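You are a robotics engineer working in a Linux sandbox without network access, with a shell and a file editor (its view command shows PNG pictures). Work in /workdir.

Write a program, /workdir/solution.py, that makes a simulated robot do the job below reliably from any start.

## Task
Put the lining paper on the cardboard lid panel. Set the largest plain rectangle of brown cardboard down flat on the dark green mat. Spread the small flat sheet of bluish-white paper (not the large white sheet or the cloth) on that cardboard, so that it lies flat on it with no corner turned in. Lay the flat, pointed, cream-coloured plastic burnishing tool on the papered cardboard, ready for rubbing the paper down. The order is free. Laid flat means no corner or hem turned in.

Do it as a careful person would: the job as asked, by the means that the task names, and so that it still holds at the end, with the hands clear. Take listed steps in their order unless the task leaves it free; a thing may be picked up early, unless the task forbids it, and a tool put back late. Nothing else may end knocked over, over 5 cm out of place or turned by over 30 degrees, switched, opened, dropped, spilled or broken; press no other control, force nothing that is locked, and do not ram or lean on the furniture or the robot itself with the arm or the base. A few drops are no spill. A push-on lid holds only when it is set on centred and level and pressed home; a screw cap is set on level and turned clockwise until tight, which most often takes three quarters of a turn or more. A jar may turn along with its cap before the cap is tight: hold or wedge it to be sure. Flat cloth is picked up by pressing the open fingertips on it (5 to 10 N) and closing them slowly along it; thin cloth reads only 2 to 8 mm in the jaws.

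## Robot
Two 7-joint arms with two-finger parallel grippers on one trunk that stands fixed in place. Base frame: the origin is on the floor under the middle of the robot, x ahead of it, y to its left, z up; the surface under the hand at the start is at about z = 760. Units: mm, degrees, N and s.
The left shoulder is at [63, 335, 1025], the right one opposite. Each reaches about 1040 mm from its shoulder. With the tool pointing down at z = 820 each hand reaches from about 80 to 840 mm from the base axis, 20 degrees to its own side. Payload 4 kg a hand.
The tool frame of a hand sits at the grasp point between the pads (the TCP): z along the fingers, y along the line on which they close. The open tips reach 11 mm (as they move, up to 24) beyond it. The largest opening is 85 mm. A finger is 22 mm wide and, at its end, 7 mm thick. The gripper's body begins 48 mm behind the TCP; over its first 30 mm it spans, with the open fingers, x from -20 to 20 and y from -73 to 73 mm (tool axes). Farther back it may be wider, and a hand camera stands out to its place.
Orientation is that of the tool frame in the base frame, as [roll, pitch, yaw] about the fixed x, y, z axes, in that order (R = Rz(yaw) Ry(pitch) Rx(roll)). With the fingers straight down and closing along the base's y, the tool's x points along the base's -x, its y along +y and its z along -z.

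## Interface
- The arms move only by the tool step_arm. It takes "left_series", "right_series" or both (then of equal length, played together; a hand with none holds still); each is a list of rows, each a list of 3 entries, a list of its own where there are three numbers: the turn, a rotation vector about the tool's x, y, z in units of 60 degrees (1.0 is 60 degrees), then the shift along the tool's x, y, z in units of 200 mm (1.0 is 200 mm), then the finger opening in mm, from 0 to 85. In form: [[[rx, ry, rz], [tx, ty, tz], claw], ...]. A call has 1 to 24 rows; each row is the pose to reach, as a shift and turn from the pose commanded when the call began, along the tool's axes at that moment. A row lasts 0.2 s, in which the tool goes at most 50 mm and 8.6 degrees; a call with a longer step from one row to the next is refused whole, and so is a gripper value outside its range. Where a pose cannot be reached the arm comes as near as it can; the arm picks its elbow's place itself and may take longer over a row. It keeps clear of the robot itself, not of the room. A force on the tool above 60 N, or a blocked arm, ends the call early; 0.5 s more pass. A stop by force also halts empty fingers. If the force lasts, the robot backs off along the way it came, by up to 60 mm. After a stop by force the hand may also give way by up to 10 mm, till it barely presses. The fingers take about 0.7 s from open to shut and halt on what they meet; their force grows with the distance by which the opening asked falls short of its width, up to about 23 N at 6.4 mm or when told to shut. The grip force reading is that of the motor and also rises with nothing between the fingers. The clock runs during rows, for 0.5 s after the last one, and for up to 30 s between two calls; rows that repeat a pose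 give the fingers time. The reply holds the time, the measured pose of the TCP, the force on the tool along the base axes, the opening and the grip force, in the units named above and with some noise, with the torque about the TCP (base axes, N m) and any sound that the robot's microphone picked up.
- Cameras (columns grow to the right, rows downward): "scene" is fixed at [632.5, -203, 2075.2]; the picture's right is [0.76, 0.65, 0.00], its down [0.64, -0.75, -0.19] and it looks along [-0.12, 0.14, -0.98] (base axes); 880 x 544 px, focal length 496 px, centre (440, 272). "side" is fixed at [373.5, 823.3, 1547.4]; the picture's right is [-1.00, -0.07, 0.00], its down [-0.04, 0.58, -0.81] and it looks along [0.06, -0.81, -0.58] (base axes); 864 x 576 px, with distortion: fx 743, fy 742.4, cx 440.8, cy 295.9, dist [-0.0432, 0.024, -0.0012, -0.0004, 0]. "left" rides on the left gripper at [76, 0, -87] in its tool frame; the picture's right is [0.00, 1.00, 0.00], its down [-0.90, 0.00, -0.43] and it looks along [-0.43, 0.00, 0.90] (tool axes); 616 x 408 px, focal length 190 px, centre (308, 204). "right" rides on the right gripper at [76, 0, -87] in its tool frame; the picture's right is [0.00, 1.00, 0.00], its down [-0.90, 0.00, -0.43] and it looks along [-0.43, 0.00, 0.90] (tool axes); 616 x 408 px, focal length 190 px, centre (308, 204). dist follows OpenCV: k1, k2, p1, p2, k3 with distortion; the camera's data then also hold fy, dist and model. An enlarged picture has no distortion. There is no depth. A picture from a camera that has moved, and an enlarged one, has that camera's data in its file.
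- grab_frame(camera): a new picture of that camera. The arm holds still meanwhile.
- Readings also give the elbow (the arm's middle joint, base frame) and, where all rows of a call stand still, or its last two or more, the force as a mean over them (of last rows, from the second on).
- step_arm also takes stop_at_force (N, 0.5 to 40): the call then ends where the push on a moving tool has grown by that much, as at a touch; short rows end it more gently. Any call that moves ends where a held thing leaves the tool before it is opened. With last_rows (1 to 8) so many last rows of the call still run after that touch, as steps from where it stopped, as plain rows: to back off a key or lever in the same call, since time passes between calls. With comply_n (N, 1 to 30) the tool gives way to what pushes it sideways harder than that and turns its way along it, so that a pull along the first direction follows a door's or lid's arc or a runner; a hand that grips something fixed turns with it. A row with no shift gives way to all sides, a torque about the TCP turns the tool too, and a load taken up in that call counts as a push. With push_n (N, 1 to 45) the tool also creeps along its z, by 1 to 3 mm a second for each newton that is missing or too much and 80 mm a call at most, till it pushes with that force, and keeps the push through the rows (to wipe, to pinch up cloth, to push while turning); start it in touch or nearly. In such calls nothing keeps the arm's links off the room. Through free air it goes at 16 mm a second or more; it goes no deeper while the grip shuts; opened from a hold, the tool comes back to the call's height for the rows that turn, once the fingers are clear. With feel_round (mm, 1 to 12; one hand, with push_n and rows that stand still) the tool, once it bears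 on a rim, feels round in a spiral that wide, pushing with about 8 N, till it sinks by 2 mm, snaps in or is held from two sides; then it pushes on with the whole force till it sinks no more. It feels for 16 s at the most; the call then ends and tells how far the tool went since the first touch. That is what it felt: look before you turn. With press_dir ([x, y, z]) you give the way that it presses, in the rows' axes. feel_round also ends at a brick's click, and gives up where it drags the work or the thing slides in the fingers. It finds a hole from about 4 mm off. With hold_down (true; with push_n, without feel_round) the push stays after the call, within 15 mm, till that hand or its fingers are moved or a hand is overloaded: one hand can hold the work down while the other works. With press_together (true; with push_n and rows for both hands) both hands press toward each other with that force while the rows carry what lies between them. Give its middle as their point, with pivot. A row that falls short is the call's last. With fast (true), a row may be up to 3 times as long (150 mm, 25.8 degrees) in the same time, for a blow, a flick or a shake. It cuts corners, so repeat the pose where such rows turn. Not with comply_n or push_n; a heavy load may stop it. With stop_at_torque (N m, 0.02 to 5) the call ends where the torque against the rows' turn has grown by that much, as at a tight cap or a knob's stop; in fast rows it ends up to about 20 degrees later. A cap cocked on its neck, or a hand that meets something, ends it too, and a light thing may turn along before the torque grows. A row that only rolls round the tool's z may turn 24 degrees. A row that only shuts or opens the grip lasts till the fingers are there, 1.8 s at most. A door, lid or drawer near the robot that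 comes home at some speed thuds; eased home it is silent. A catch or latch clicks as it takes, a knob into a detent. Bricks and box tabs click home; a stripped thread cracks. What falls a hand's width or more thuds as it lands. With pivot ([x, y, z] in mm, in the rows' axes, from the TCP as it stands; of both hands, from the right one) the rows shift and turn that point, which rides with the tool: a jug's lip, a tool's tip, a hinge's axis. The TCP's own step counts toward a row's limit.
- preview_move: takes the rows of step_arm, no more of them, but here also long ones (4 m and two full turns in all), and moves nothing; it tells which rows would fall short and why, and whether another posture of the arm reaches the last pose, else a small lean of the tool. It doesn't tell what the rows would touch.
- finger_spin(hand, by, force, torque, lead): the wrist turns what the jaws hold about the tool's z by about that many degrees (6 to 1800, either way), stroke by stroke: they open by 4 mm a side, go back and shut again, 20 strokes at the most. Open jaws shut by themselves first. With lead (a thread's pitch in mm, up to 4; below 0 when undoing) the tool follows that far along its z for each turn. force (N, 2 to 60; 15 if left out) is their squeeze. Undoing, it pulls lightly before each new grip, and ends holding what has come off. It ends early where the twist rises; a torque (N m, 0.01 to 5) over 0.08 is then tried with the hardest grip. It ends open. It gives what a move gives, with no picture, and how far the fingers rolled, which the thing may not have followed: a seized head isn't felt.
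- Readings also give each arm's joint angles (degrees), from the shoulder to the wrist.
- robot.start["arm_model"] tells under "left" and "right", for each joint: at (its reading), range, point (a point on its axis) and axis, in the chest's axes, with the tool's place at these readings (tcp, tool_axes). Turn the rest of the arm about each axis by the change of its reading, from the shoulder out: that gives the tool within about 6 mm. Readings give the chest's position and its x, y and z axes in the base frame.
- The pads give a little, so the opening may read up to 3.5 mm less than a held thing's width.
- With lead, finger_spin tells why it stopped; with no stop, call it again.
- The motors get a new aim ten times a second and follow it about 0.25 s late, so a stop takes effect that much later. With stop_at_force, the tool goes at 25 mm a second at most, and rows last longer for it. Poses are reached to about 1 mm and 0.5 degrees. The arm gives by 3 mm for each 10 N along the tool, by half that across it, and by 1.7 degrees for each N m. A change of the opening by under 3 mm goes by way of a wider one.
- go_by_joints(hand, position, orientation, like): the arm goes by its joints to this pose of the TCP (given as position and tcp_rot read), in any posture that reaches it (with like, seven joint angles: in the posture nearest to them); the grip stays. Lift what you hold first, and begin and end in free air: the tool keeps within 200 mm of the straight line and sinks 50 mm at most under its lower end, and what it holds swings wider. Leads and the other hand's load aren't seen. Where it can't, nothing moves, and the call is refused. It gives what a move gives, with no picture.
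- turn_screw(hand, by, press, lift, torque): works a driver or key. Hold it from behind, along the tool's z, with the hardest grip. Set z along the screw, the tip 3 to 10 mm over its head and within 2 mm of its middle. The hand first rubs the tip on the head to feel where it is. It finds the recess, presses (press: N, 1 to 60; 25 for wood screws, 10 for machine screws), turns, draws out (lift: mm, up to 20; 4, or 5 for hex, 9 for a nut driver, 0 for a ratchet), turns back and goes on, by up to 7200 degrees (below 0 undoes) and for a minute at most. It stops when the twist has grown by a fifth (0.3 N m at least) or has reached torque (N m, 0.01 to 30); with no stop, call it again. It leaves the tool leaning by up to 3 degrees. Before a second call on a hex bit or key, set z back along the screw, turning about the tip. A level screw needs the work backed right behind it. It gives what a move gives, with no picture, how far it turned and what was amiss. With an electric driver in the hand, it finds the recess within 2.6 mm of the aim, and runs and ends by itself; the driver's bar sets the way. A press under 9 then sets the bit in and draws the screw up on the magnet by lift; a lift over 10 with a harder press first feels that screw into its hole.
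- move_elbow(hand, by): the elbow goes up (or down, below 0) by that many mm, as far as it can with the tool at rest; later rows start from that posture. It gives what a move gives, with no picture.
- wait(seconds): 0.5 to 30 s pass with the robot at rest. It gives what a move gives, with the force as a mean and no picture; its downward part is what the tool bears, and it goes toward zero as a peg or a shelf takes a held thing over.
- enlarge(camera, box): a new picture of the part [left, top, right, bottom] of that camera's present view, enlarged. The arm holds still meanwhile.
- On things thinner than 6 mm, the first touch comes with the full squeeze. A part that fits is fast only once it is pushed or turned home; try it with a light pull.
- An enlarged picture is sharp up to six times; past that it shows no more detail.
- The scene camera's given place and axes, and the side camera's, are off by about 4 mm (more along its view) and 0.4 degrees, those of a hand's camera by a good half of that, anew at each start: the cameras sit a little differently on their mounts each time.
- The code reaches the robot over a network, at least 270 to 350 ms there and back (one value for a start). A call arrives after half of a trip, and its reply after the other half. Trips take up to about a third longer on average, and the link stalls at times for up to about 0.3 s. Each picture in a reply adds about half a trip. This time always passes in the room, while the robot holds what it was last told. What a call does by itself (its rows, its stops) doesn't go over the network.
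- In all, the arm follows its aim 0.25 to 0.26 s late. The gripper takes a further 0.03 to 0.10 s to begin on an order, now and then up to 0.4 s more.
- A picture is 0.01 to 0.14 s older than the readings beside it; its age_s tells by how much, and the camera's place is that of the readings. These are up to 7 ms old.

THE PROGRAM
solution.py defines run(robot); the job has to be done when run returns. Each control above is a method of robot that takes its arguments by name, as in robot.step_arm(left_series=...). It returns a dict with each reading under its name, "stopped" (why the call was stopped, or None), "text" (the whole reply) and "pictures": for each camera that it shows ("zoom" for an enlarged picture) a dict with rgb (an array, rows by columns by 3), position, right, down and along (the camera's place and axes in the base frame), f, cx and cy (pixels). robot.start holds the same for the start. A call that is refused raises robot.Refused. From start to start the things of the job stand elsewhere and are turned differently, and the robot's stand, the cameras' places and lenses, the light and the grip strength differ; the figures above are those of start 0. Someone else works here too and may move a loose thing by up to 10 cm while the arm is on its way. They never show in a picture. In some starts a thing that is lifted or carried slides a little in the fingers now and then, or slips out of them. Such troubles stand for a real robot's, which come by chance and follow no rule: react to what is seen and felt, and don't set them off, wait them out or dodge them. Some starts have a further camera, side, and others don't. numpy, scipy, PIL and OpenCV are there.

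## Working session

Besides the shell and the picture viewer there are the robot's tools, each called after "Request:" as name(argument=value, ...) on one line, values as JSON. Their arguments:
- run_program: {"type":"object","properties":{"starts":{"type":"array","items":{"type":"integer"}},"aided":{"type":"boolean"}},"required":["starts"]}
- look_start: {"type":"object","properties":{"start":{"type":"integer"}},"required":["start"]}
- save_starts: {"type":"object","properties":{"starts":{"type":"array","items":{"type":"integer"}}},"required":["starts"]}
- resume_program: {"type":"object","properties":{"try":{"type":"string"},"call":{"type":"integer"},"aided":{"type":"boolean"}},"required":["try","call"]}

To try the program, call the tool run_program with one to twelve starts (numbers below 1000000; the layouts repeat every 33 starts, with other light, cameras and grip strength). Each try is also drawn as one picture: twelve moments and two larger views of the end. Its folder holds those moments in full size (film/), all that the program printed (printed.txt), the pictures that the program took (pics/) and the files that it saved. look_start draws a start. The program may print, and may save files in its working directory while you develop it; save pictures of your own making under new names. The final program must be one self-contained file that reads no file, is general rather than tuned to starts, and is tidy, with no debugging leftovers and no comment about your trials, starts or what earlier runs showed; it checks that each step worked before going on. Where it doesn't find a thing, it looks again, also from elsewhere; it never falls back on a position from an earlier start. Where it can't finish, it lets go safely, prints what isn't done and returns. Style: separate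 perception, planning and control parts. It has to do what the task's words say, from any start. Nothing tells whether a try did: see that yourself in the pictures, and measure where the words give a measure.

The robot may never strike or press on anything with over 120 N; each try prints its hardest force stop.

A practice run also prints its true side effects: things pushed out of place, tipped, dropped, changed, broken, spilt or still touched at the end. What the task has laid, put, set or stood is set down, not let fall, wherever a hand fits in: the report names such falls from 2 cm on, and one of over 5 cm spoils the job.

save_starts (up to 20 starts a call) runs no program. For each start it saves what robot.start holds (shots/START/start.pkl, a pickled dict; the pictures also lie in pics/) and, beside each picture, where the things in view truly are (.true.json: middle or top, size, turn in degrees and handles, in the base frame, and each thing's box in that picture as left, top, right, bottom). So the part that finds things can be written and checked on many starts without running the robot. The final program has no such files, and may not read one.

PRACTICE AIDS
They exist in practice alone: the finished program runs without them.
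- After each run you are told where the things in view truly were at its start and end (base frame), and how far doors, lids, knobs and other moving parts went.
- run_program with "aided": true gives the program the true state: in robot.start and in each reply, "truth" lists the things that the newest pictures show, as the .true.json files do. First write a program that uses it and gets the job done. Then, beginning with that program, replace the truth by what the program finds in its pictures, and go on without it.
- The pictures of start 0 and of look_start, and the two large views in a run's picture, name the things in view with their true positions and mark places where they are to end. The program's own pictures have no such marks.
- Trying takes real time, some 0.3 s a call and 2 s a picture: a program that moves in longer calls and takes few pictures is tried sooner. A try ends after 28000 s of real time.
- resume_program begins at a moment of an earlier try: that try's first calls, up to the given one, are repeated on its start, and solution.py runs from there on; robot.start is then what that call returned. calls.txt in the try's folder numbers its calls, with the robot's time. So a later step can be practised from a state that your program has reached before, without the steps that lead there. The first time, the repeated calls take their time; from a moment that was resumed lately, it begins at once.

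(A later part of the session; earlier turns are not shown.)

```bash
cd /workdir && wc -l src/*.py && cat src/a_head.py src/b_perc.py
```

```text
  119 src/a_head.py
  385 src/b_perc.py
  191 src/c_plan.py
  133 src/d_ctrl.py
  317 src/e_job.py
 1145 total
"""Set the lid panel on the mat, the lining paper on the panel and the burnisher on the paper.

The right hand does the work; the left hand and the scene camera only watch.
Lengths are in mm, angles in degrees and forces in N, all in the base frame.
"""

from collections import namedtuple

import cv2
import numpy as np
from scipy import ndimage, sparse
from scipy.sparse.csgraph import dijkstra
from scipy.spatial.transform import Rotation

TABLE_Z = 760.0
WORK_AREA = (150.0, 1080.0, -760.0, 640.0)      # x and y limits of what is searched
SHOULDER = {"left": np.array([63.0, 335.0, 1025.0]), "right": np.array([63.0, -335.0, 1025.0])}
WRIST_TO_TCP = 310.0
FINGER_HALF_WIDTH = 11.0
FINGER_THICKNESS = 7.0
UP = np.array([0.0, 0.0, 1.0])


class Trouble(Exception):
    """A step did not work; the hand must get clear and the scene be looked at again."""


# ======================================================================================
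# Geometry
# ======================================================================================

def sin(angle):
    return np.sin(np.radians(angle))


def cos(angle):
    return np.cos(np.radians(angle))


def wrap(angle, period=360.0):
    return (angle + period / 2) % period - period / 2


def azimuth(vector):
    return float(np.degrees(np.arctan2(vector[1], vector[0])))


def unit(vectors):
    return vectors / np.linalg.norm(vectors, axis=-1, keepdims=True)


def yawed(angle):
    return Rotation.from_euler("z", angle, degrees=True).as_matrix()


class Pose:
    """A position p with axes R (as columns)."""

    def __init__(self, p, R=np.eye(3)):
        self.p = np.array(p, float)
        self.R = np.array(R, float)

    def __matmul__(self, other):
        return Pose(self.p + self.R @ other.p, self.R @ other.R)

    def inverse(self):
        return Pose(-self.R.T @ self.p, self.R.T)

    def apply(self, points):
        return self.p + np.asarray(points, float) @ self.R.T

    def shifted(self, shift):
        return Pose(self.p + shift, self.R)

    def turned(self, angle):
        """The pose turned about its own z."""
        return Pose(self.p, self.R @ yawed(angle))

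    def facing(self, heading):
        """This pose or its half turn, whichever has its x nearer to the heading."""
        return self if abs(wrap(self.yaw - heading)) <= 90 else self.turned(180)

    def offset_to(self, other):
        """Distance and angle to another pose."""
        turn = Rotation.from_matrix(self.R.T @ other.R).magnitude()
        return np.linalg.norm(other.p - self.p), np.degrees(turn)

    def agrees_with(self, other, distance, angle):
        shift, turn = self.offset_to(other)
        return shift <= distance and turn <= angle

    def towards(self, other, share):
        turn = Rotation.from_matrix(self.R.T @ other.R).as_rotvec()
        return Pose(self.p + share * (other.p - self.p),
                    self.R @ Rotation.from_rotvec(share * turn).as_matrix())

    @property
    def yaw(self):
        return azimuth(self.R[:, 0])


def downward(heading, lean=0.0):
    """Tool axes, fingers down and leaning to the heading, with the camera on that side."""
    return yawed(heading) @ np.array([[cos(lean), 0, sin(lean)], [0, -1, 0], [sin(lean), 0, -cos(lean)]])


def sideways(heading, pitch=0.0):
    """Tool axes, one finger above the other, pointing to the heading and pitched down."""
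    return yawed(heading) @ np.array([[0, -sin(pitch), cos(pitch)], [-1, 0, 0], [0, -cos(pitch), -sin(pitch)]])


def wrist_of(tool):
    return tool.p - WRIST_TO_TCP * tool.R[:, 2]


def finger_reach(opening):
    """How far the fingertips, which swing on an arc, stand beyond the TCP."""
    return np.sqrt(57.5 ** 2 - (opening / 2 - 5.5) ** 2) - 33.0


# ======================================================================================
# Perception
# ======================================================================================

def ramp(value, zero, one):
    return np.clip((value - zero) / (one - zero), 0, 1)


def between(value, zero_low, one_low, one_high, zero_high):
    return np.minimum(ramp(value, zero_low, one_low), ramp(value, zero_high, one_high))


def looks_brown(c):
    return between(c.blue, -1.25, -0.95, -0.5, -0.25) * between(c.green, -0.12, -0.03, 0.18, 0.3)


def looks_dark_green(c):
    return between(c.green, 0.1, 0.2, 0.62, 0.74) * ramp(c.blue, 0.0, 0.15)


def looks_bluish_white(c):
    tint = between(c.blue, 0.0, 0.085, 0.22, 0.35) * between(c.green, -0.12, -0.06, 0.08, 0.14)
    return np.maximum(c.pale * tint, c.clipped[..., 2])


def looks_cream(c):
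    tint = between(c.blue, -0.36, -0.22, -0.11, -0.02) * between(c.green, -0.06, -0.02, 0.1, 0.16)
    return np.maximum(c.pale * tint, c.clipped[..., 0])


def looks_like_table(c):
    return c.pale * between(c.blue, -0.1, -0.04, 0.12, 0.2) * between(c.green, -0.1, -0.05, 0.05, 0.1)


class Thing:
    """A flat thing, known by its colour and its convex outline. Its own x runs along its length."""

    def __init__(self, name, looks, outline, thickness):
        self.name, self.looks, self.thickness = name, looks, thickness
        self.corners = np.array([(x, y, 0.0) for x, y in outline])
        self.half = self.corners.max(0)[:2]
        self.radius = np.linalg.norm(self.corners, axis=1).max()
        self.symmetric = all((-x, -y) in outline for x, y in outline)
        sides = np.roll(self.corners, -1, axis=0) - self.corners
        self.side_normals = np.cross(unit(sides), UP)
        counts = (np.linalg.norm(sides, axis=1) * 16 / self.radius).astype(int)
        self.normals = np.repeat(self.side_normals, counts, axis=0)
        self.rim = np.array([corner + side * (i + 0.5) / count
                             for corner, side, count in zip(self.corners, sides, counts) for i in range(count)])

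    def depth_inside(self, pose, points):
        """How far points lie inside the outline; negative outside."""
        limits = (self.corners * self.side_normals).sum(1)
        return (limits - pose.inverse().apply(points) @ self.side_normals.T).min(-1)


def rectangle(length, width):
    return [(length / 2, -width / 2), (length / 2, width / 2), (-length / 2, width / 2), (-length / 2, -width / 2)]


MAT = Thing("mat", looks_dark_green, [(221, -153), (217, 121), (-40, 153), (-202, 154), (-223, -153)], 5)
PANEL = Thing("panel", looks_brown, rectangle(265, 175), 4)
PAPER = Thing("paper", looks_bluish_white, rectangle(146, 118), 0.5)
BURNISHER = Thing("burnisher", looks_cream, [(41, -12), (77, -2), (77, 2), (41, 12), (-68, 12), (-68, -12)], 9)
STACK = (MAT, PANEL, PAPER, BURNISHER)      # as they are to lie, from the bottom up


class Colours:
    """Log colour ratios of a picture, taken against the tint of the bare table."""

    def __init__(self, rgb, table_tint=(0.0, 0.0)):
        smooth = cv2.GaussianBlur(np.asarray(rgb, np.float32), (0, 0), 0.9)
        red, green, blue = np.moveaxis(np.log(smooth + 4), -1, 0)
        self.light = (red + green + blue) / 3
        self.blue = blue - red - table_tint[0]
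        self.green = green - (red + blue) / 2 - table_tint[1]
        self.pale = ramp(self.light - np.percentile(self.light, 92), -0.8, -0.55)
        self.clipped = ramp(smooth, 248, 253)


class Camera:
    """A pinhole camera; its axes are the picture's right, down and along."""

    def __init__(self, data):
        self.pose = Pose(data["position"], np.column_stack([data["right"], data["down"], data["along"]]))
        self.f = data["f"]
        self.centre = np.array([data["cx"], data["cy"]])
        self.size = np.array(data["rgb"].shape[1::-1])

    def project(self, points):
        local = self.pose.inverse().apply(points)
        return self.centre + self.f * local[..., :2] / np.maximum(local[..., 2:], 1e-3)

    def rays(self, step):
        u, v = np.meshgrid(*(np.arange(step / 2, n, step) for n in self.size))
        local = np.dstack([(u - self.centre[0]) / self.f, (v - self.centre[1]) / self.f, np.ones_like(u)])
        return unit(local @ self.pose.R.T)


def hidden_by_fingers(origin, rays, tool, opening):
    """Which rays of a hand's own camera meet its fingers or its body."""
    start, rays = tool.inverse().apply(origin), rays @ tool.R
    slope = np.minimum(rays[..., 0], -1e-6)
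    front_z = start[2] + rays[..., 2] * (FINGER_HALF_WIDTH + 1 - start[0]) / slope
    back_y = start[1] + rays[..., 1] * (-FINGER_HALF_WIDTH - start[0]) / slope
    through_gap = (np.abs(back_y) < opening / 2 - 3) & (front_z > -20)
    return (front_z < finger_reach(opening) + 3) & ~through_gap


def hidden_by_arm(origin, rays, joints):
    """Which rays pass through an arm, taken as a chain of balls."""
    hidden = np.zeros(rays.shape[:-1], bool)
    for a, b in zip(joints, joints[1:]):
        for ball in np.linspace(a, b, 9) - origin:
            along = rays @ ball
            hidden |= (along > 0) & (ball @ ball - along ** 2 < 62 ** 2)
    return hidden


class Picture:
    """A picture that can be read at points in space; where it shows nothing it reads NaN."""

    def __init__(self, name, data, table_tint, arms):
        self.camera = Camera(data)
        self.colours = Colours(data["rgb"], table_tint)
        self.maps = {}
        origin, rays = self.camera.pose.p, self.camera.rays(4)
        hidden = np.zeros(rays.shape[:2], bool)
        for arm in arms:
            if arm.hand == name:
                hidden |= hidden_by_fingers(origin, rays, arm.pose, arm.opening)
            else:
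                hidden |= hidden_by_arm(origin, rays, arm.joint_points)
        self.hidden = cv2.resize(hidden.astype(np.uint8), tuple(map(int, self.camera.size))) > 0

    def read(self, looks, points):
        if looks not in self.maps:
            self.maps[looks] = np.where(self.hidden, np.nan, looks(self.colours))
        u, v = np.moveaxis(self.camera.project(points) - 0.5, -1, 0)
        return ndimage.map_coordinates(self.maps[looks], [v, u], order=1, cval=np.nan)


def grid_over(area, cell, z):
    x, y = np.meshgrid(np.arange(area[0], area[1], cell), np.arange(area[2], area[3], cell), indexing="ij")
    return np.dstack([x, y, np.full_like(x, z)])


def mean_of_known(values, axis, otherwise):
    known = np.isfinite(values).sum(axis)
    return np.where(known > 0, np.nansum(values, axis) / np.maximum(known, 1), otherwise)


def table_tint(picture):
    """The tint of the table: that of the brighter, unclipped half of the work area."""
    points = grid_over(WORK_AREA, 10, TABLE_Z)
    light = picture.read(lambda c: np.where(c.clipped.max(-1) > 0, np.nan, c.light), points)
    bright = points[light > np.nanmedian(light)]
    return np.nanmedian(picture.read(lambda c: c.blue, bright)), np.nanmedian(picture.read(lambda c: c.green, bright))


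def template(thing, yaw, cell):
    """A filter that answers 1 where the outline is filled and a band round it is empty."""
    band = max(10.0, thing.half[1] / 4) / cell
    middle = int(thing.radius / cell + band) + 2
    inside = np.zeros((2 * middle + 1,) * 2, np.uint8)
    corners = (thing.corners @ yawed(yaw).T)[:, 1::-1] / cell + middle
    cv2.fillPoly(inside, [np.round(corners * 16).astype(np.int32)], 1, shift=4)
    around = (cv2.distanceTransform(1 - inside, cv2.DIST_L2, 3) <= band) & (inside == 0)
    return (inside / inside.sum() - around / around.sum()).astype(np.float32)


def match_outline(thing, pictures, area, heights, count=1):
    """The level poses, best first, at which the thing's outline fits its colour in the pictures."""
    cell = float(np.clip(thing.half[1] / 14, 2.5, 8))
    yaws = np.arange(0, 180 if thing.symmetric else 360, 6.0)
    templates = [template(thing, yaw, cell) for yaw in yaws]
    found = []
    for z in heights:
        grid = grid_over(area, cell, z)
        seen = np.array([picture.read(thing.looks, grid) for picture in pictures])
        votes = (mean_of_known(seen, 0, 0.5) - 0.5).astype(np.float32)
        scores = np.array([cv2.filter2D(votes, -1, t, borderType=cv2.BORDER_CONSTANT) for t in templates])
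        best = scores.max(0)
        for _ in range(count):
            i, j = np.unravel_index(best.argmax(), best.shape)
            found.append((best[i, j], Pose(grid[i, j], yawed(yaws[scores[:, i, j].argmax()]))))
            best[np.linalg.norm(grid - grid[i, j], axis=-1) < thing.half[0]] = -1
    found.sort(key=lambda entry: -entry[0])
    return [pose for score, pose in found[:count] if score > 0.25]


def edge_offsets(picture, looks, points, normals, reach):
    """Along each outward normal, where the colour ends and how sharply (NaN where unseen)."""
    width, step = 8, 0.5
    offsets = np.arange(-reach - width * step, reach + (width + 1) * step, step)
    profiles = picture.read(looks, points[:, None] + offsets[:, None] * normals[:, None])
    weights = np.r_[np.arange(1, width + 1), 0, -np.arange(width, 0, -1)] / (width * (width + 1) / 2)
    drops = np.lib.stride_tricks.sliding_window_view(profiles, len(weights), axis=1) @ weights
    best = np.nan_to_num(drops, nan=-2).argmax(1)
    seen = np.isfinite(drops[:, drops.shape[1] // 2])
    return offsets[width + best], np.where(seen, drops[np.arange(len(best)), best], np.nan)


def fit_outline(thing, pose, pictures, level):
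    """Fit the outline to the edges in the pictures. Gives the pose and the share of the rim found."""
    free = [0, 1, 5] if level else [0, 1, 2, 3, 4, 5]
    for reach in (10, 6, 3) if level else (30, 20, 10, 6, 4):
        points, normals = pose.apply(thing.rim), thing.normals @ pose.R.T
        rows, gaps, seen = [], [], 0
        for picture in pictures:
            offsets, drops = edge_offsets(picture, thing.looks, points, normals, reach)
            seen += np.isfinite(drops).sum()
            sight = points + offsets[:, None] * normals - picture.camera.pose.p
            planes = unit(np.cross(sight, np.cross(pose.R[:, 2], normals)))
            sharp = np.nan_to_num(drops) > 0.25
            rows.append(np.hstack([planes, np.cross(points - pose.p, planes) / thing.radius])[sharp][:, free])
            gaps.append((offsets * (planes * normals).sum(1))[sharp])
        rows, gaps = np.vstack(rows), np.concatenate(gaps)
        if len(gaps) < len(thing.rim) / 4:
            return pose, 0.0
        change = np.zeros(6)
        for scale in np.geomspace(reach, max(reach / 4, 1.5), 6):
            weighted = rows.T / (1 + ((gaps - rows @ change[free]) / scale) ** 2)
            change[free] = np.linalg.solve(weighted @ rows + 0.05 * np.eye(len(free)), weighted @ gaps)
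        pose = Pose(pose.p + change[:3], Rotation.from_rotvec(change[3:] / thing.radius).as_matrix() @ pose.R)
    on_rim = np.abs(gaps - rows @ change[free]) < max(2.5, thing.half[1] / 25)
    return pose, on_rim.sum() / max(seen, 0.75 * len(thing.rim))


def corners_shown(thing, pose, picture):
    """Whether the picture shows the thing in each of its four corners."""
    insets = np.array([(4, 4, 0), (4, 10, 0), (10, 4, 0)])
    spots = thing.corners[:, None] - np.sign(thing.corners[:, None]) * insets
    return bool((mean_of_known(picture.read(thing.looks, pose.apply(spots)), 1, 0) > 0.4).all())


def match_table_edge(pictures, guess, reach, span):
    """The table's near edge as a pose whose x points onto the table, or None."""
    offsets = np.arange(-reach, reach + 1.0)
    local = np.dstack(np.meshgrid(offsets, np.linspace(-span, span, 60), [0.0]))
    best, sharpest = None, 0.2
    for angle in np.arange(-6, 6.1, 0.5):
        line = guess.turned(angle)
        seen = np.array([picture.read(looks_like_table, line.apply(local)) for picture in pictures])
        profile = mean_of_known(seen, (0, 1), np.nan)
        rise = np.nan_to_num(ndimage.gaussian_filter1d(profile, 3, order=1, mode="nearest") * 7.5)
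        if rise.max() > sharpest:
            best, sharpest = line @ Pose([offsets[rise.argmax()], 0, 0]), rise.max()
    return best


class TableMap:
    """Which cells of the work area are bare table."""

    CELL = 5.0

    def __init__(self, pictures, edge):
        self.points = grid_over(WORK_AREA, self.CELL, TABLE_Z)
        seen = np.array([picture.read(looks_like_table, self.points) for picture in pictures])
        self.inland = edge.inverse().apply(self.points)[..., 0]
        taken = (np.nan_to_num(seen).max(0) < 0.5) & (self.inland > 12)
        self.taken = ndimage.binary_opening(taken, np.ones((2, 2)))

    def cell_of(self, point):
        index = np.round((point[:2] - self.points[0, 0, :2]) / self.CELL).astype(int)
        return tuple(np.clip(index, 0, np.array(self.taken.shape) - 1))

    def erase(self, thing, pose):
        self.taken &= thing.depth_inside(pose, self.points) < -12

    def add(self, thing, pose):
        self.taken |= thing.depth_inside(pose, self.points) > -self.CELL

    def clearance(self):
        return ndimage.distance_transform_edt(~self.taken) * self.CELL


class Eyes:
    """Takes the pictures. Close-ups are sharper and exposed for what they show."""

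    def __init__(self, robot, arms):
        self.robot, self.arms = robot, arms
        self.cameras, self.mounts, self.tints = {}, {}, {}
        for name in ("right", "left", "scene"):
            data = robot.start["pictures"][name]
            self.cameras[name] = Camera(data)
            self.tints[name] = table_tint(Picture(name, data, (0.0, 0.0), arms.values()))
            if name in arms:
                self.mounts[name] = arms[name].pose.inverse() @ self.cameras[name].pose

    def _picture(self, name, data):
        return Picture(name, data, self.tints[name], self.arms.values())

    def overview(self):
        return [self._picture(name, self.robot.grab_frame(camera=name)["pictures"][name]) for name in self.cameras]

    def close_ups(self, names, points):
        """Enlarged pictures of the points from those of the cameras that have them in view."""
        pictures = []
        for name in names:
            camera = self.cameras[name]
            if name in self.arms:
                camera.pose = self.arms[name].pose @ self.mounts[name]
            pixels = camera.project(points)
            low, high = np.maximum(pixels.min(0), 0), np.minimum(pixels.max(0), camera.size)
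            if (high - low).min() >= 12:
                box = [int(value) for value in (*low, *high)]
                pictures.append(self._picture(name, self.robot.enlarge(camera=name, box=box)["pictures"]["zoom"]))
        return pictures

    def close_ups_of(self, names, thing, pose, margin=35):
        return self.close_ups(names, pose.apply(thing.corners + margin * np.sign(thing.corners)))


class Scene:
    """Where the things and the table's edge were last seen. A pose is that of a thing's middle."""

    def __init__(self, eyes):
        self.eyes = eyes
        self.poses = {}
        self.edge = None

    def search(self):
        """Look all over the table for whatever has no known place."""
        pictures = self.eyes.overview()
        if self.edge is None:
            self.edge = match_table_edge(pictures, Pose([300, 0, TABLE_Z]), 170, 400)
        for thing in STACK:
            if thing in self.poses or self.edge is None:
                continue
            heights = TABLE_Z + 4 + (np.arange(0, 240, 35) if thing is PANEL else np.zeros(1))
            guesses = match_outline(thing, pictures, self._on_table(WORK_AREA), heights, count=3)
            any(self.measure(thing, [camera], guess) for guess in guesses for camera in self.eyes.cameras)

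    def measure(self, thing, cameras, guess=None):
        """Find a thing in close-ups round its supposed place; keep and return its pose, or None."""
        guess = guess or self.poses[thing]
        raised = thing is PANEL and self.is_raised(guess)
        if not raised:
            guess = self.resting(thing, guess)
        pictures = self.eyes.close_ups_of(cameras, thing, guess)
        area = self._on_table(np.repeat(guess.p[:2], 2) + (thing.radius + 60) * np.array([-1, 1, -1, 1]))
        matches = match_outline(thing, pictures, area, [guess.p[2]]) if pictures else []
        if matches and not thing.symmetric:
            matches.append(matches[0].turned(180))
        fits = [fit_outline(thing, match, pictures, level=not raised) for match in matches]
        pose, support = max(fits, key=lambda fit: fit[1], default=(None, 0))
        if support < (0.45 if thing is MAT else 0.65):
            return None
        self.poses[thing] = pose
        return pose

    def measure_edge(self, camera, near):
        """Place the table's edge exactly, from a close-up of the stretch near a point."""
        guess = self.edge @ Pose([0, self.edge.inverse().apply(near)[1], 0])
        pictures = self.eyes.close_ups([camera], guess.apply([(x, y, 0) for x in (-40, 80) for y in (-170, 170)]))
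        edge = match_table_edge(pictures, guess, 25, 160) if pictures else None
        if edge is None:
            raise Trouble("the table's edge cannot be made out")
        self.edge = edge

    def table_map(self):
        return TableMap(self.eyes.overview(), self.edge)

    def _on_table(self, area):
        return (max(area[0], self.edge.p[0]), *area[1:])

    @staticmethod
    def is_raised(pose):
        return pose.p[2] > TABLE_Z + 22

    def resting(self, thing, pose):
        """The pose made level, at the height of whatever is known to lie under its middle."""
        z = TABLE_Z
        for below in STACK[:STACK.index(thing)]:
            place = self.poses.get(below)
            if place and not self.is_raised(place) and below.depth_inside(place, pose.p) > 0:
                z = max(z, place.p[2] + below.thickness / 2)
        return Pose([*pose.p[:2], z + thing.thickness / 2], yawed(pose.yaw))

    def margin(self, thing, below):
        """How far a thing's outline keeps inside that of the one below it."""
        return below.depth_inside(self.poses[below], self.poses[thing].apply(thing.corners)).min()
```

```bash
cd /workdir && cat src/c_plan.py src/d_ctrl.py
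```

```text
# ======================================================================================
# Planning
#
# A "grip" is a frame on the long side of a sheet where the fingers take it:
# its x points into the sheet and its z is the sheet's normal.
# ======================================================================================

PANEL_BITE = 30.0           # how far the fingertips reach in over the panel
PAPER_BITE = 22.0
OVERHANG = 52.0             # how far a sheet is slid out over the table's edge
SCOOP_GAP = 22.0            # from the table's edge to the middle of the finger that goes under it
SCOOP_Y = 200.0             # where along the edge the right wrist has room to scoop
DRAG_OPENING = 70.0
BURNISHER_OPENING = 50.0

Posture = namedtuple("Posture", "pose joints")
FINGERS_DOWN = Posture(Pose([417, -163, 989], downward(-20)), [25, 15, 0, 100, 0, 65, -45])
FINGERS_SIDEWAYS = Posture(Pose([701, -29, 1157], sideways(25, 5)), [25, 25, 0, 110, 0, -40, -90])
LEFT_HAND_POST = Pose([480, 480, 1180], downward(-55, 45))
LOOKOUTS = ([420, -400, TABLE_Z], [720, -100, TABLE_Z], [400, 0, TABLE_Z])


def posture_for(tool):
    return FINGERS_SIDEWAYS if abs(tool.R[2, 1]) > 0.5 else FINGERS_DOWN


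def bearing(point, hand="right"):
    return azimuth(point - SHOULDER[hand])


def stretch(tool):
    return np.linalg.norm(wrist_of(tool) - SHOULDER["right"])


def within_reach(tool, hand="right"):
    """The pose shifted level until the wrist is neither cramped nor overstretched."""
    arm = wrist_of(tool) - SHOULDER[hand]
    out = np.linalg.norm(arm[:2])
    nearest, farthest = (np.sqrt(max(length ** 2 - arm[2] ** 2, 170 ** 2)) for length in (320, 700))
    return tool.shifted((np.clip(out, nearest, farthest) / out - 1) * arm * [1, 1, 0])


def backed_off(tool, distance):
    return tool @ Pose([0, 0, -distance])


def viewpoint(target, distance=240.0, hand="right"):
    """A pose from which the hand's camera sees the target well."""
    lean = np.interp(np.linalg.norm((target - SHOULDER[hand])[:2]), [480, 700], [0, 25])
    return within_reach(backed_off(Pose(target, downward(bearing(target, hand), lean)), distance), hand)


def swing(start, goal, hand, roll_joint):
    """Waypoints between two fingers-down poses; the wrist goes straight and never winds up."""
    wrists = [wrist_of(tool) for tool in (start, goal)]
    bearings = [bearing(wrist, hand) for wrist in wrists]
    leans = [np.degrees(np.arcsin(tool.R[2, 0])) for tool in (start, goal)]
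    twist = roll_joint if hand == "right" else -roll_joint
    twist += wrap(start.yaw - bearings[0] - twist)
    turn = wrap(goal.yaw - bearings[1]) - twist + wrap(bearings[1] - bearings[0])
    waypoints = []
    for share in np.linspace(0, 1, int(abs(turn) / 30) + 2)[1:]:
        axes = downward(start.yaw + share * turn, leans[0] + share * (leans[1] - leans[0]))
        waypoints.append(Pose(wrists[0] + share * (wrists[1] - wrists[0]) + WRIST_TO_TCP * axes[:, 2], axes))
    return waypoints


def held_at(grip, offset, pitch):
    """The sideways tool pose with the TCP at an offset from the grip."""
    return grip @ Pose(offset, sideways(0, pitch))


def lower_finger_at(frame, offset, pitch, opening, bite=0.0):
    """The sideways tool pose that has the lower pad, so far behind its tip, at an offset in the frame."""
    return held_at(frame, offset, pitch) @ Pose([0, -opening / 2, bite - finger_reach(opening)])


def plan_panel_place(mat):
    """The place on the mat, with a good margin all round, that is nearest to the right shoulder."""
    offsets = grid_over((-90, 91, -70, 71), 3, 0).reshape(-1, 3)
    margins = MAT.depth_inside(mat, mat.apply(offsets[:, None] + PANEL.corners)).min(1)
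    spots = mat.apply(offsets[margins > 27])
    return Pose(spots[np.linalg.norm(spots - SHOULDER["right"], axis=1).argmin()], mat.R)


def plan_raised_grip(panel):
    """A grip on the long side that faces the right arm, towards the end that stands highest."""
    sides = [panel @ Pose([0, -s * PANEL.half[1], 0], yawed(90 * s)) for s in (1, -1)]
    side = min(sides, key=lambda grip: abs(wrap(grip.yaw - 45)))
    return max((side @ Pose([0, shift, 0]) for shift in (80, -80)), key=lambda grip: grip.p[2] - 0.03 * grip.p[0])


def plan_set_down(sheet, grip, goal, creep):
    """Where the grip must go for the sheet to come to lie at the goal; it creeps on as it is let go."""
    in_sheet = sheet.inverse() @ grip
    options = [goal.turned(angle) @ in_sheet @ Pose([-creep, 0, 0]) for angle in (0, 180)]
    return min(options, key=lambda option: abs(wrap(option.yaw - bearing(goal.p))))


def plan_overhang(thing, edge, z):
    """The pose in which a sheet sticks out over the table's edge, ready to be scooped up."""
    along = edge.inverse().apply([edge.p[0], SCOOP_Y + thing.half[1], TABLE_Z])[1]
    return edge @ Pose([thing.half[0] - OVERHANG, along, z - TABLE_Z])


def plan_scoop(thing, pose, edge):
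    """The grip on the overhanging right side of a sheet, or None if the sheet does not lie ready."""
    sheet = edge.inverse() @ pose.facing(edge.yaw)
    corner = sheet.apply([-thing.half[0], -thing.half[1], 0])
    along = corner[1] + (-SCOOP_GAP - corner[0]) * sheet.R[1, 0] / sheet.R[0, 0]
    grip = edge @ Pose([-SCOOP_GAP, along, 0], yawed(90))
    ready = abs(corner[0] + OVERHANG) < 12 and abs(sheet.yaw) < 10 and abs(grip.p[1] - SCOOP_Y) < 35
    return grip if ready else None


def cheapest_path(cost, first, last):
    """The cells, as flat indices, of the cheapest way over a grid."""
    index = np.arange(cost.size).reshape(cost.shape)
    pairs = [(index[:, :-1], index[:, 1:], 1), (index[:-1], index[1:], 1),
             (index[:-1, :-1], index[1:, 1:], 2 ** 0.5), (index[:-1, 1:], index[1:, :-1], 2 ** 0.5)]
    a, b = (np.concatenate([pair[k].ravel() for pair in pairs]) for k in (0, 1))
    lengths = np.concatenate([np.full(cells.size, length) for cells, _, length in pairs])
    graph = sparse.csr_matrix((lengths * (cost.flat[a] + cost.flat[b]), (a, b)), shape=(cost.size,) * 2)
    _, onward = dijkstra(graph, directed=False, indices=index[last], return_predecessors=True)
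    path = [index[first]]
    while onward[path[-1]] >= 0:
        path.append(onward[path[-1]])


def plan_route(table, thing, start, goal):
    """Poses in which a sheet slides round the clutter to the table's edge, turning where there is room."""
    start = start.facing(goal.yaw + 20)
    clearance = table.clearance()
    cost = 1 + (np.maximum(thing.radius + 25 - clearance, 0) / 10) ** 2 + 1000 * (table.inland < 72)
    gate = goal.apply([max(78 - thing.half[0] + OVERHANG, 0), 0, 0])
    cells = cheapest_path(cost, table.cell_of(start.p), table.cell_of(gate))
    points = ndimage.gaussian_filter1d(table.points.reshape(-1, 3)[cells], 5, axis=0, mode="nearest")
    points[:, 2] = start.p[2]
    room = np.cumsum(np.clip(clearance.flat[cells] - thing.radius, 2, 30))
    yaws = start.yaw + wrap(goal.yaw - start.yaw) * room / room[-1]
    return [start] + [Pose(p, yawed(yaw)) for p, yaw in zip(points[3::3], yaws[3::3])] + [Pose(gate, goal.R), goal]


def fingertips_on(point, heading, lean, opening):
    """The fingers-down tool pose in which the fingertips just touch a point of a level surface."""
    return Pose(point, downward(heading, lean)) @ Pose([FINGER_HALF_WIDTH * (lean > 0), 0, -finger_reach(opening)])


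def fingers_round(burnisher, heading, lean):
    """The tool pose with the open fingertips on the surface on either side of the burnisher's middle."""
    spot = burnisher.p + yawed(heading) @ [-2, 0, -BURNISHER.thickness / 2]
    return fingertips_on(spot, heading, lean, BURNISHER_OPENING)


def awkwardness(tool):
    """A cost that grows as a fingers-down pose nears the right arm's limits."""
    twist = wrap(tool.yaw - bearing(wrist_of(tool)))
    return 2 * max(300 - stretch(tool), 0) + 5 * max(stretch(tool) - 705, 0) + max(abs(twist) - 140, 0)


def plan_burnisher_moves(burnisher, goal, table):
    """Pairs of tool poses to take the burnisher and to lay it at the goal, the best first."""
    clearance = table.clearance()
    moves = []
    for lean in (25, 35, 45):
        place = fingers_round(goal, goal.yaw, lean)
        for heading in (burnisher.yaw, burnisher.yaw + 180):
            pick = fingers_round(burnisher, heading, lean)
            under_hand = pick.apply([(76, 0, -87), (0, 0, -150), (0, 0, -WRIST_TO_TCP)])
            clutter = sum(max(60 - clearance[table.cell_of(point)], 0) for point in under_hand)
            moves.append((awkwardness(pick) + awkwardness(place) + 2 * lean + clutter / 3, pick, place))
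    return [(pick, place) for _, pick, place in sorted(moves, key=lambda move: move[0])]


def plan_burnisher_place(paper):
    """Along that diagonal of the paper which points away from the right shoulder."""
    diagonals = [paper.turned(azimuth(corner)) for corner in PAPER.corners]
    return min(diagonals, key=lambda pose: abs(wrap(pose.yaw - bearing(paper.p))))


def plan_parking(table):
    """A free place on the table from which the burnisher is easily taken again."""
    room = np.minimum(table.clearance(), table.inland)
    spots = [(room[i, j], table.points[i, j]) for i, j in np.argwhere(room > BURNISHER.radius) if i % 4 == j % 4 == 0]
    options = [(free, Pose(spot, yawed(heading))) for free, spot in spots for heading in range(-90, 91, 45)]
    if not options:
        raise Trouble("there is no free place for the burnisher")
    return min(options, key=lambda o: awkwardness(fingers_round(o[1], o[1].yaw, 25)) - min(o[0], 120))[1]


# ======================================================================================
# Control
# ======================================================================================

class Arm:
    """Moves one arm. A move that is stopped or falls short raises Trouble."""

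    ROWS_PER_CALL = 24

    def __init__(self, robot, readings, hand):
        self.robot, self.readings, self.hand = robot, readings, hand
        self.asked_opening = self.opening

    def reading(self, name):
        return self.readings[f"{self.hand}_{name}"]

    @property
    def pose(self):
        return Pose(self.reading("position"), Rotation.from_euler("xyz", self.reading("tcp_rot"), degrees=True).as_matrix())

    @property
    def opening(self):
        return self.reading("grip_width")

    @property
    def joint_points(self):
        return [SHOULDER[self.hand], np.array(self.reading("elbow")), wrist_of(self.pose), self.pose.p]

    @property
    def is_holding(self):
        return self.asked_opening == 0 and self.opening > 0.5

    def _call(self, control, **arguments):
        try:
            reply = control(**arguments)
        except self.robot.Refused as refusal:
            raise Trouble(f"a move was refused: {refusal}") from None
        self.readings.update(reply)
        return reply["stopped"]

    def _rows(self, steps):
        """The (pose, opening) steps as rows from the present pose."""
        rows, turn, to_tool = [], np.zeros(3), self.pose.inverse()
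        for pose, opening in steps:
            local = to_tool @ pose
            short = Rotation.from_matrix(local.R).as_rotvec(degrees=True)
            long = short * (1 - 360 / max(np.linalg.norm(short), 1e-6))
            turn = min((short, long), key=lambda option: np.linalg.norm(option - turn))
            rows.append([(turn / 60).tolist(), (local.p / 200).tolist(), float(opening)])
        return {f"{self.hand}_series": rows}

    def play(self, steps, **options):
        """Play (pose, opening) steps, a row each. Gives the reason for a stop, or None."""
        for first in range(0, len(steps), self.ROWS_PER_CALL):
            part = steps[first:first + self.ROWS_PER_CALL]
            if "push_n" in options:
                part = [(pose.shifted((self.pose.p[2] - pose.p[2]) * UP), opening) for pose, opening in part]
            self.asked_opening = part[-1][1]
            stopped = self._call(self.robot.step_arm, **self._rows(part), **options)
            if stopped:
                return stopped
        return None

    def _steps(self, waypoints, opening, step, turn):
        poses = [self.pose]
        for waypoint in waypoints:
            start = poses[-1]
            distance, angle = start.offset_to(waypoint)
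            count = int(max(distance / step, angle / turn)) + 1
            poses += [start.towards(waypoint, (i + 1) / count) for i in range(count)]
        openings = np.linspace(self.asked_opening, self.asked_opening if opening is None else opening, len(poses))
        return list(zip(poses, openings))[1:]

    def _check(self, stopped, goal):
        if stopped:
            raise Trouble(f"the {self.hand} hand was stopped: {stopped}")
        if not self.pose.agrees_with(goal, 12, 5):
            raise Trouble(f"the {self.hand} hand fell short of its goal")

    def move(self, *waypoints, opening=None, step=35, turn=6.5, **options):
        """Go through the waypoints in straight lines, by at most step and turn in a row."""
        self._check(self.play(self._steps(waypoints, opening, step, turn), **options), waypoints[-1])

    def shift(self, shift, **options):
        self.move(self.pose.shifted(shift), **options)

    def grip(self, opening):
        self.move(self.pose, self.pose, opening=opening)

    def touch_down(self, depth, force):
        """Sink slowly until something is met, by the depth at most. Tells whether it was."""
        held = self.is_holding
        stopped = self.play(self._steps([self.pose.shifted(-depth * UP)], None, 2, 5), stop_at_force=force)
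        if held and stopped and "force" not in stopped:
            raise Trouble(f"the {self.hand} hand was stopped: {stopped}")
        return bool(stopped)

    def press_along(self, waypoints, force):
        """Press down and keep pressing while following the waypoints."""
        down = (self.pose.R.T @ -UP).tolist()
        self.move(self.pose, self.pose, push_n=force, press_dir=down)
        self.move(*waypoints, step=18, turn=5, push_n=force, press_dir=down)

    def _way_to(self, goal):
        if posture_for(goal) is FINGERS_SIDEWAYS:
            return [goal]
        return swing(self.pose, goal, self.hand, self.reading("joint angles")[6])

    def travel(self, goal, opening=None):
        """Go from one pose in free air to another, changing the arm's posture if need be."""
        if posture_for(goal) is not posture_for(self.pose):
            self.take_posture(posture_for(goal))
        self.move(*self._way_to(goal), opening=opening, step=30 if self.is_holding else 45, turn=7.5)

    def take_posture(self, posture):
        """The hand swings wide when it goes by its joints, so this is done high above the table."""
        present = posture_for(self.pose)
        self.move(*self._way_to(present.pose), step=45, turn=7.5)
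        for pose, joints in (present, posture):
            if np.abs(np.subtract(self.reading("joint angles"), joints)).max() > 20:
                orientation = Rotation.from_matrix(pose.R).as_euler("xyz", degrees=True).tolist()
                self._check(self._call(self.robot.go_by_joints, hand=self.hand, position=pose.p.tolist(),
                                       orientation=orientation, like=joints), pose)

    def can_reach(self, above, goal):
        """Whether the arm can travel to a pose and go on from there to the goal."""
        steps = [(pose, self.asked_opening) for pose in self._way_to(above) + [goal]]
        try:
            return "fall short" not in self.robot.preview_move(**self._rows(steps))["text"]
        except self.robot.Refused:
            return False
```

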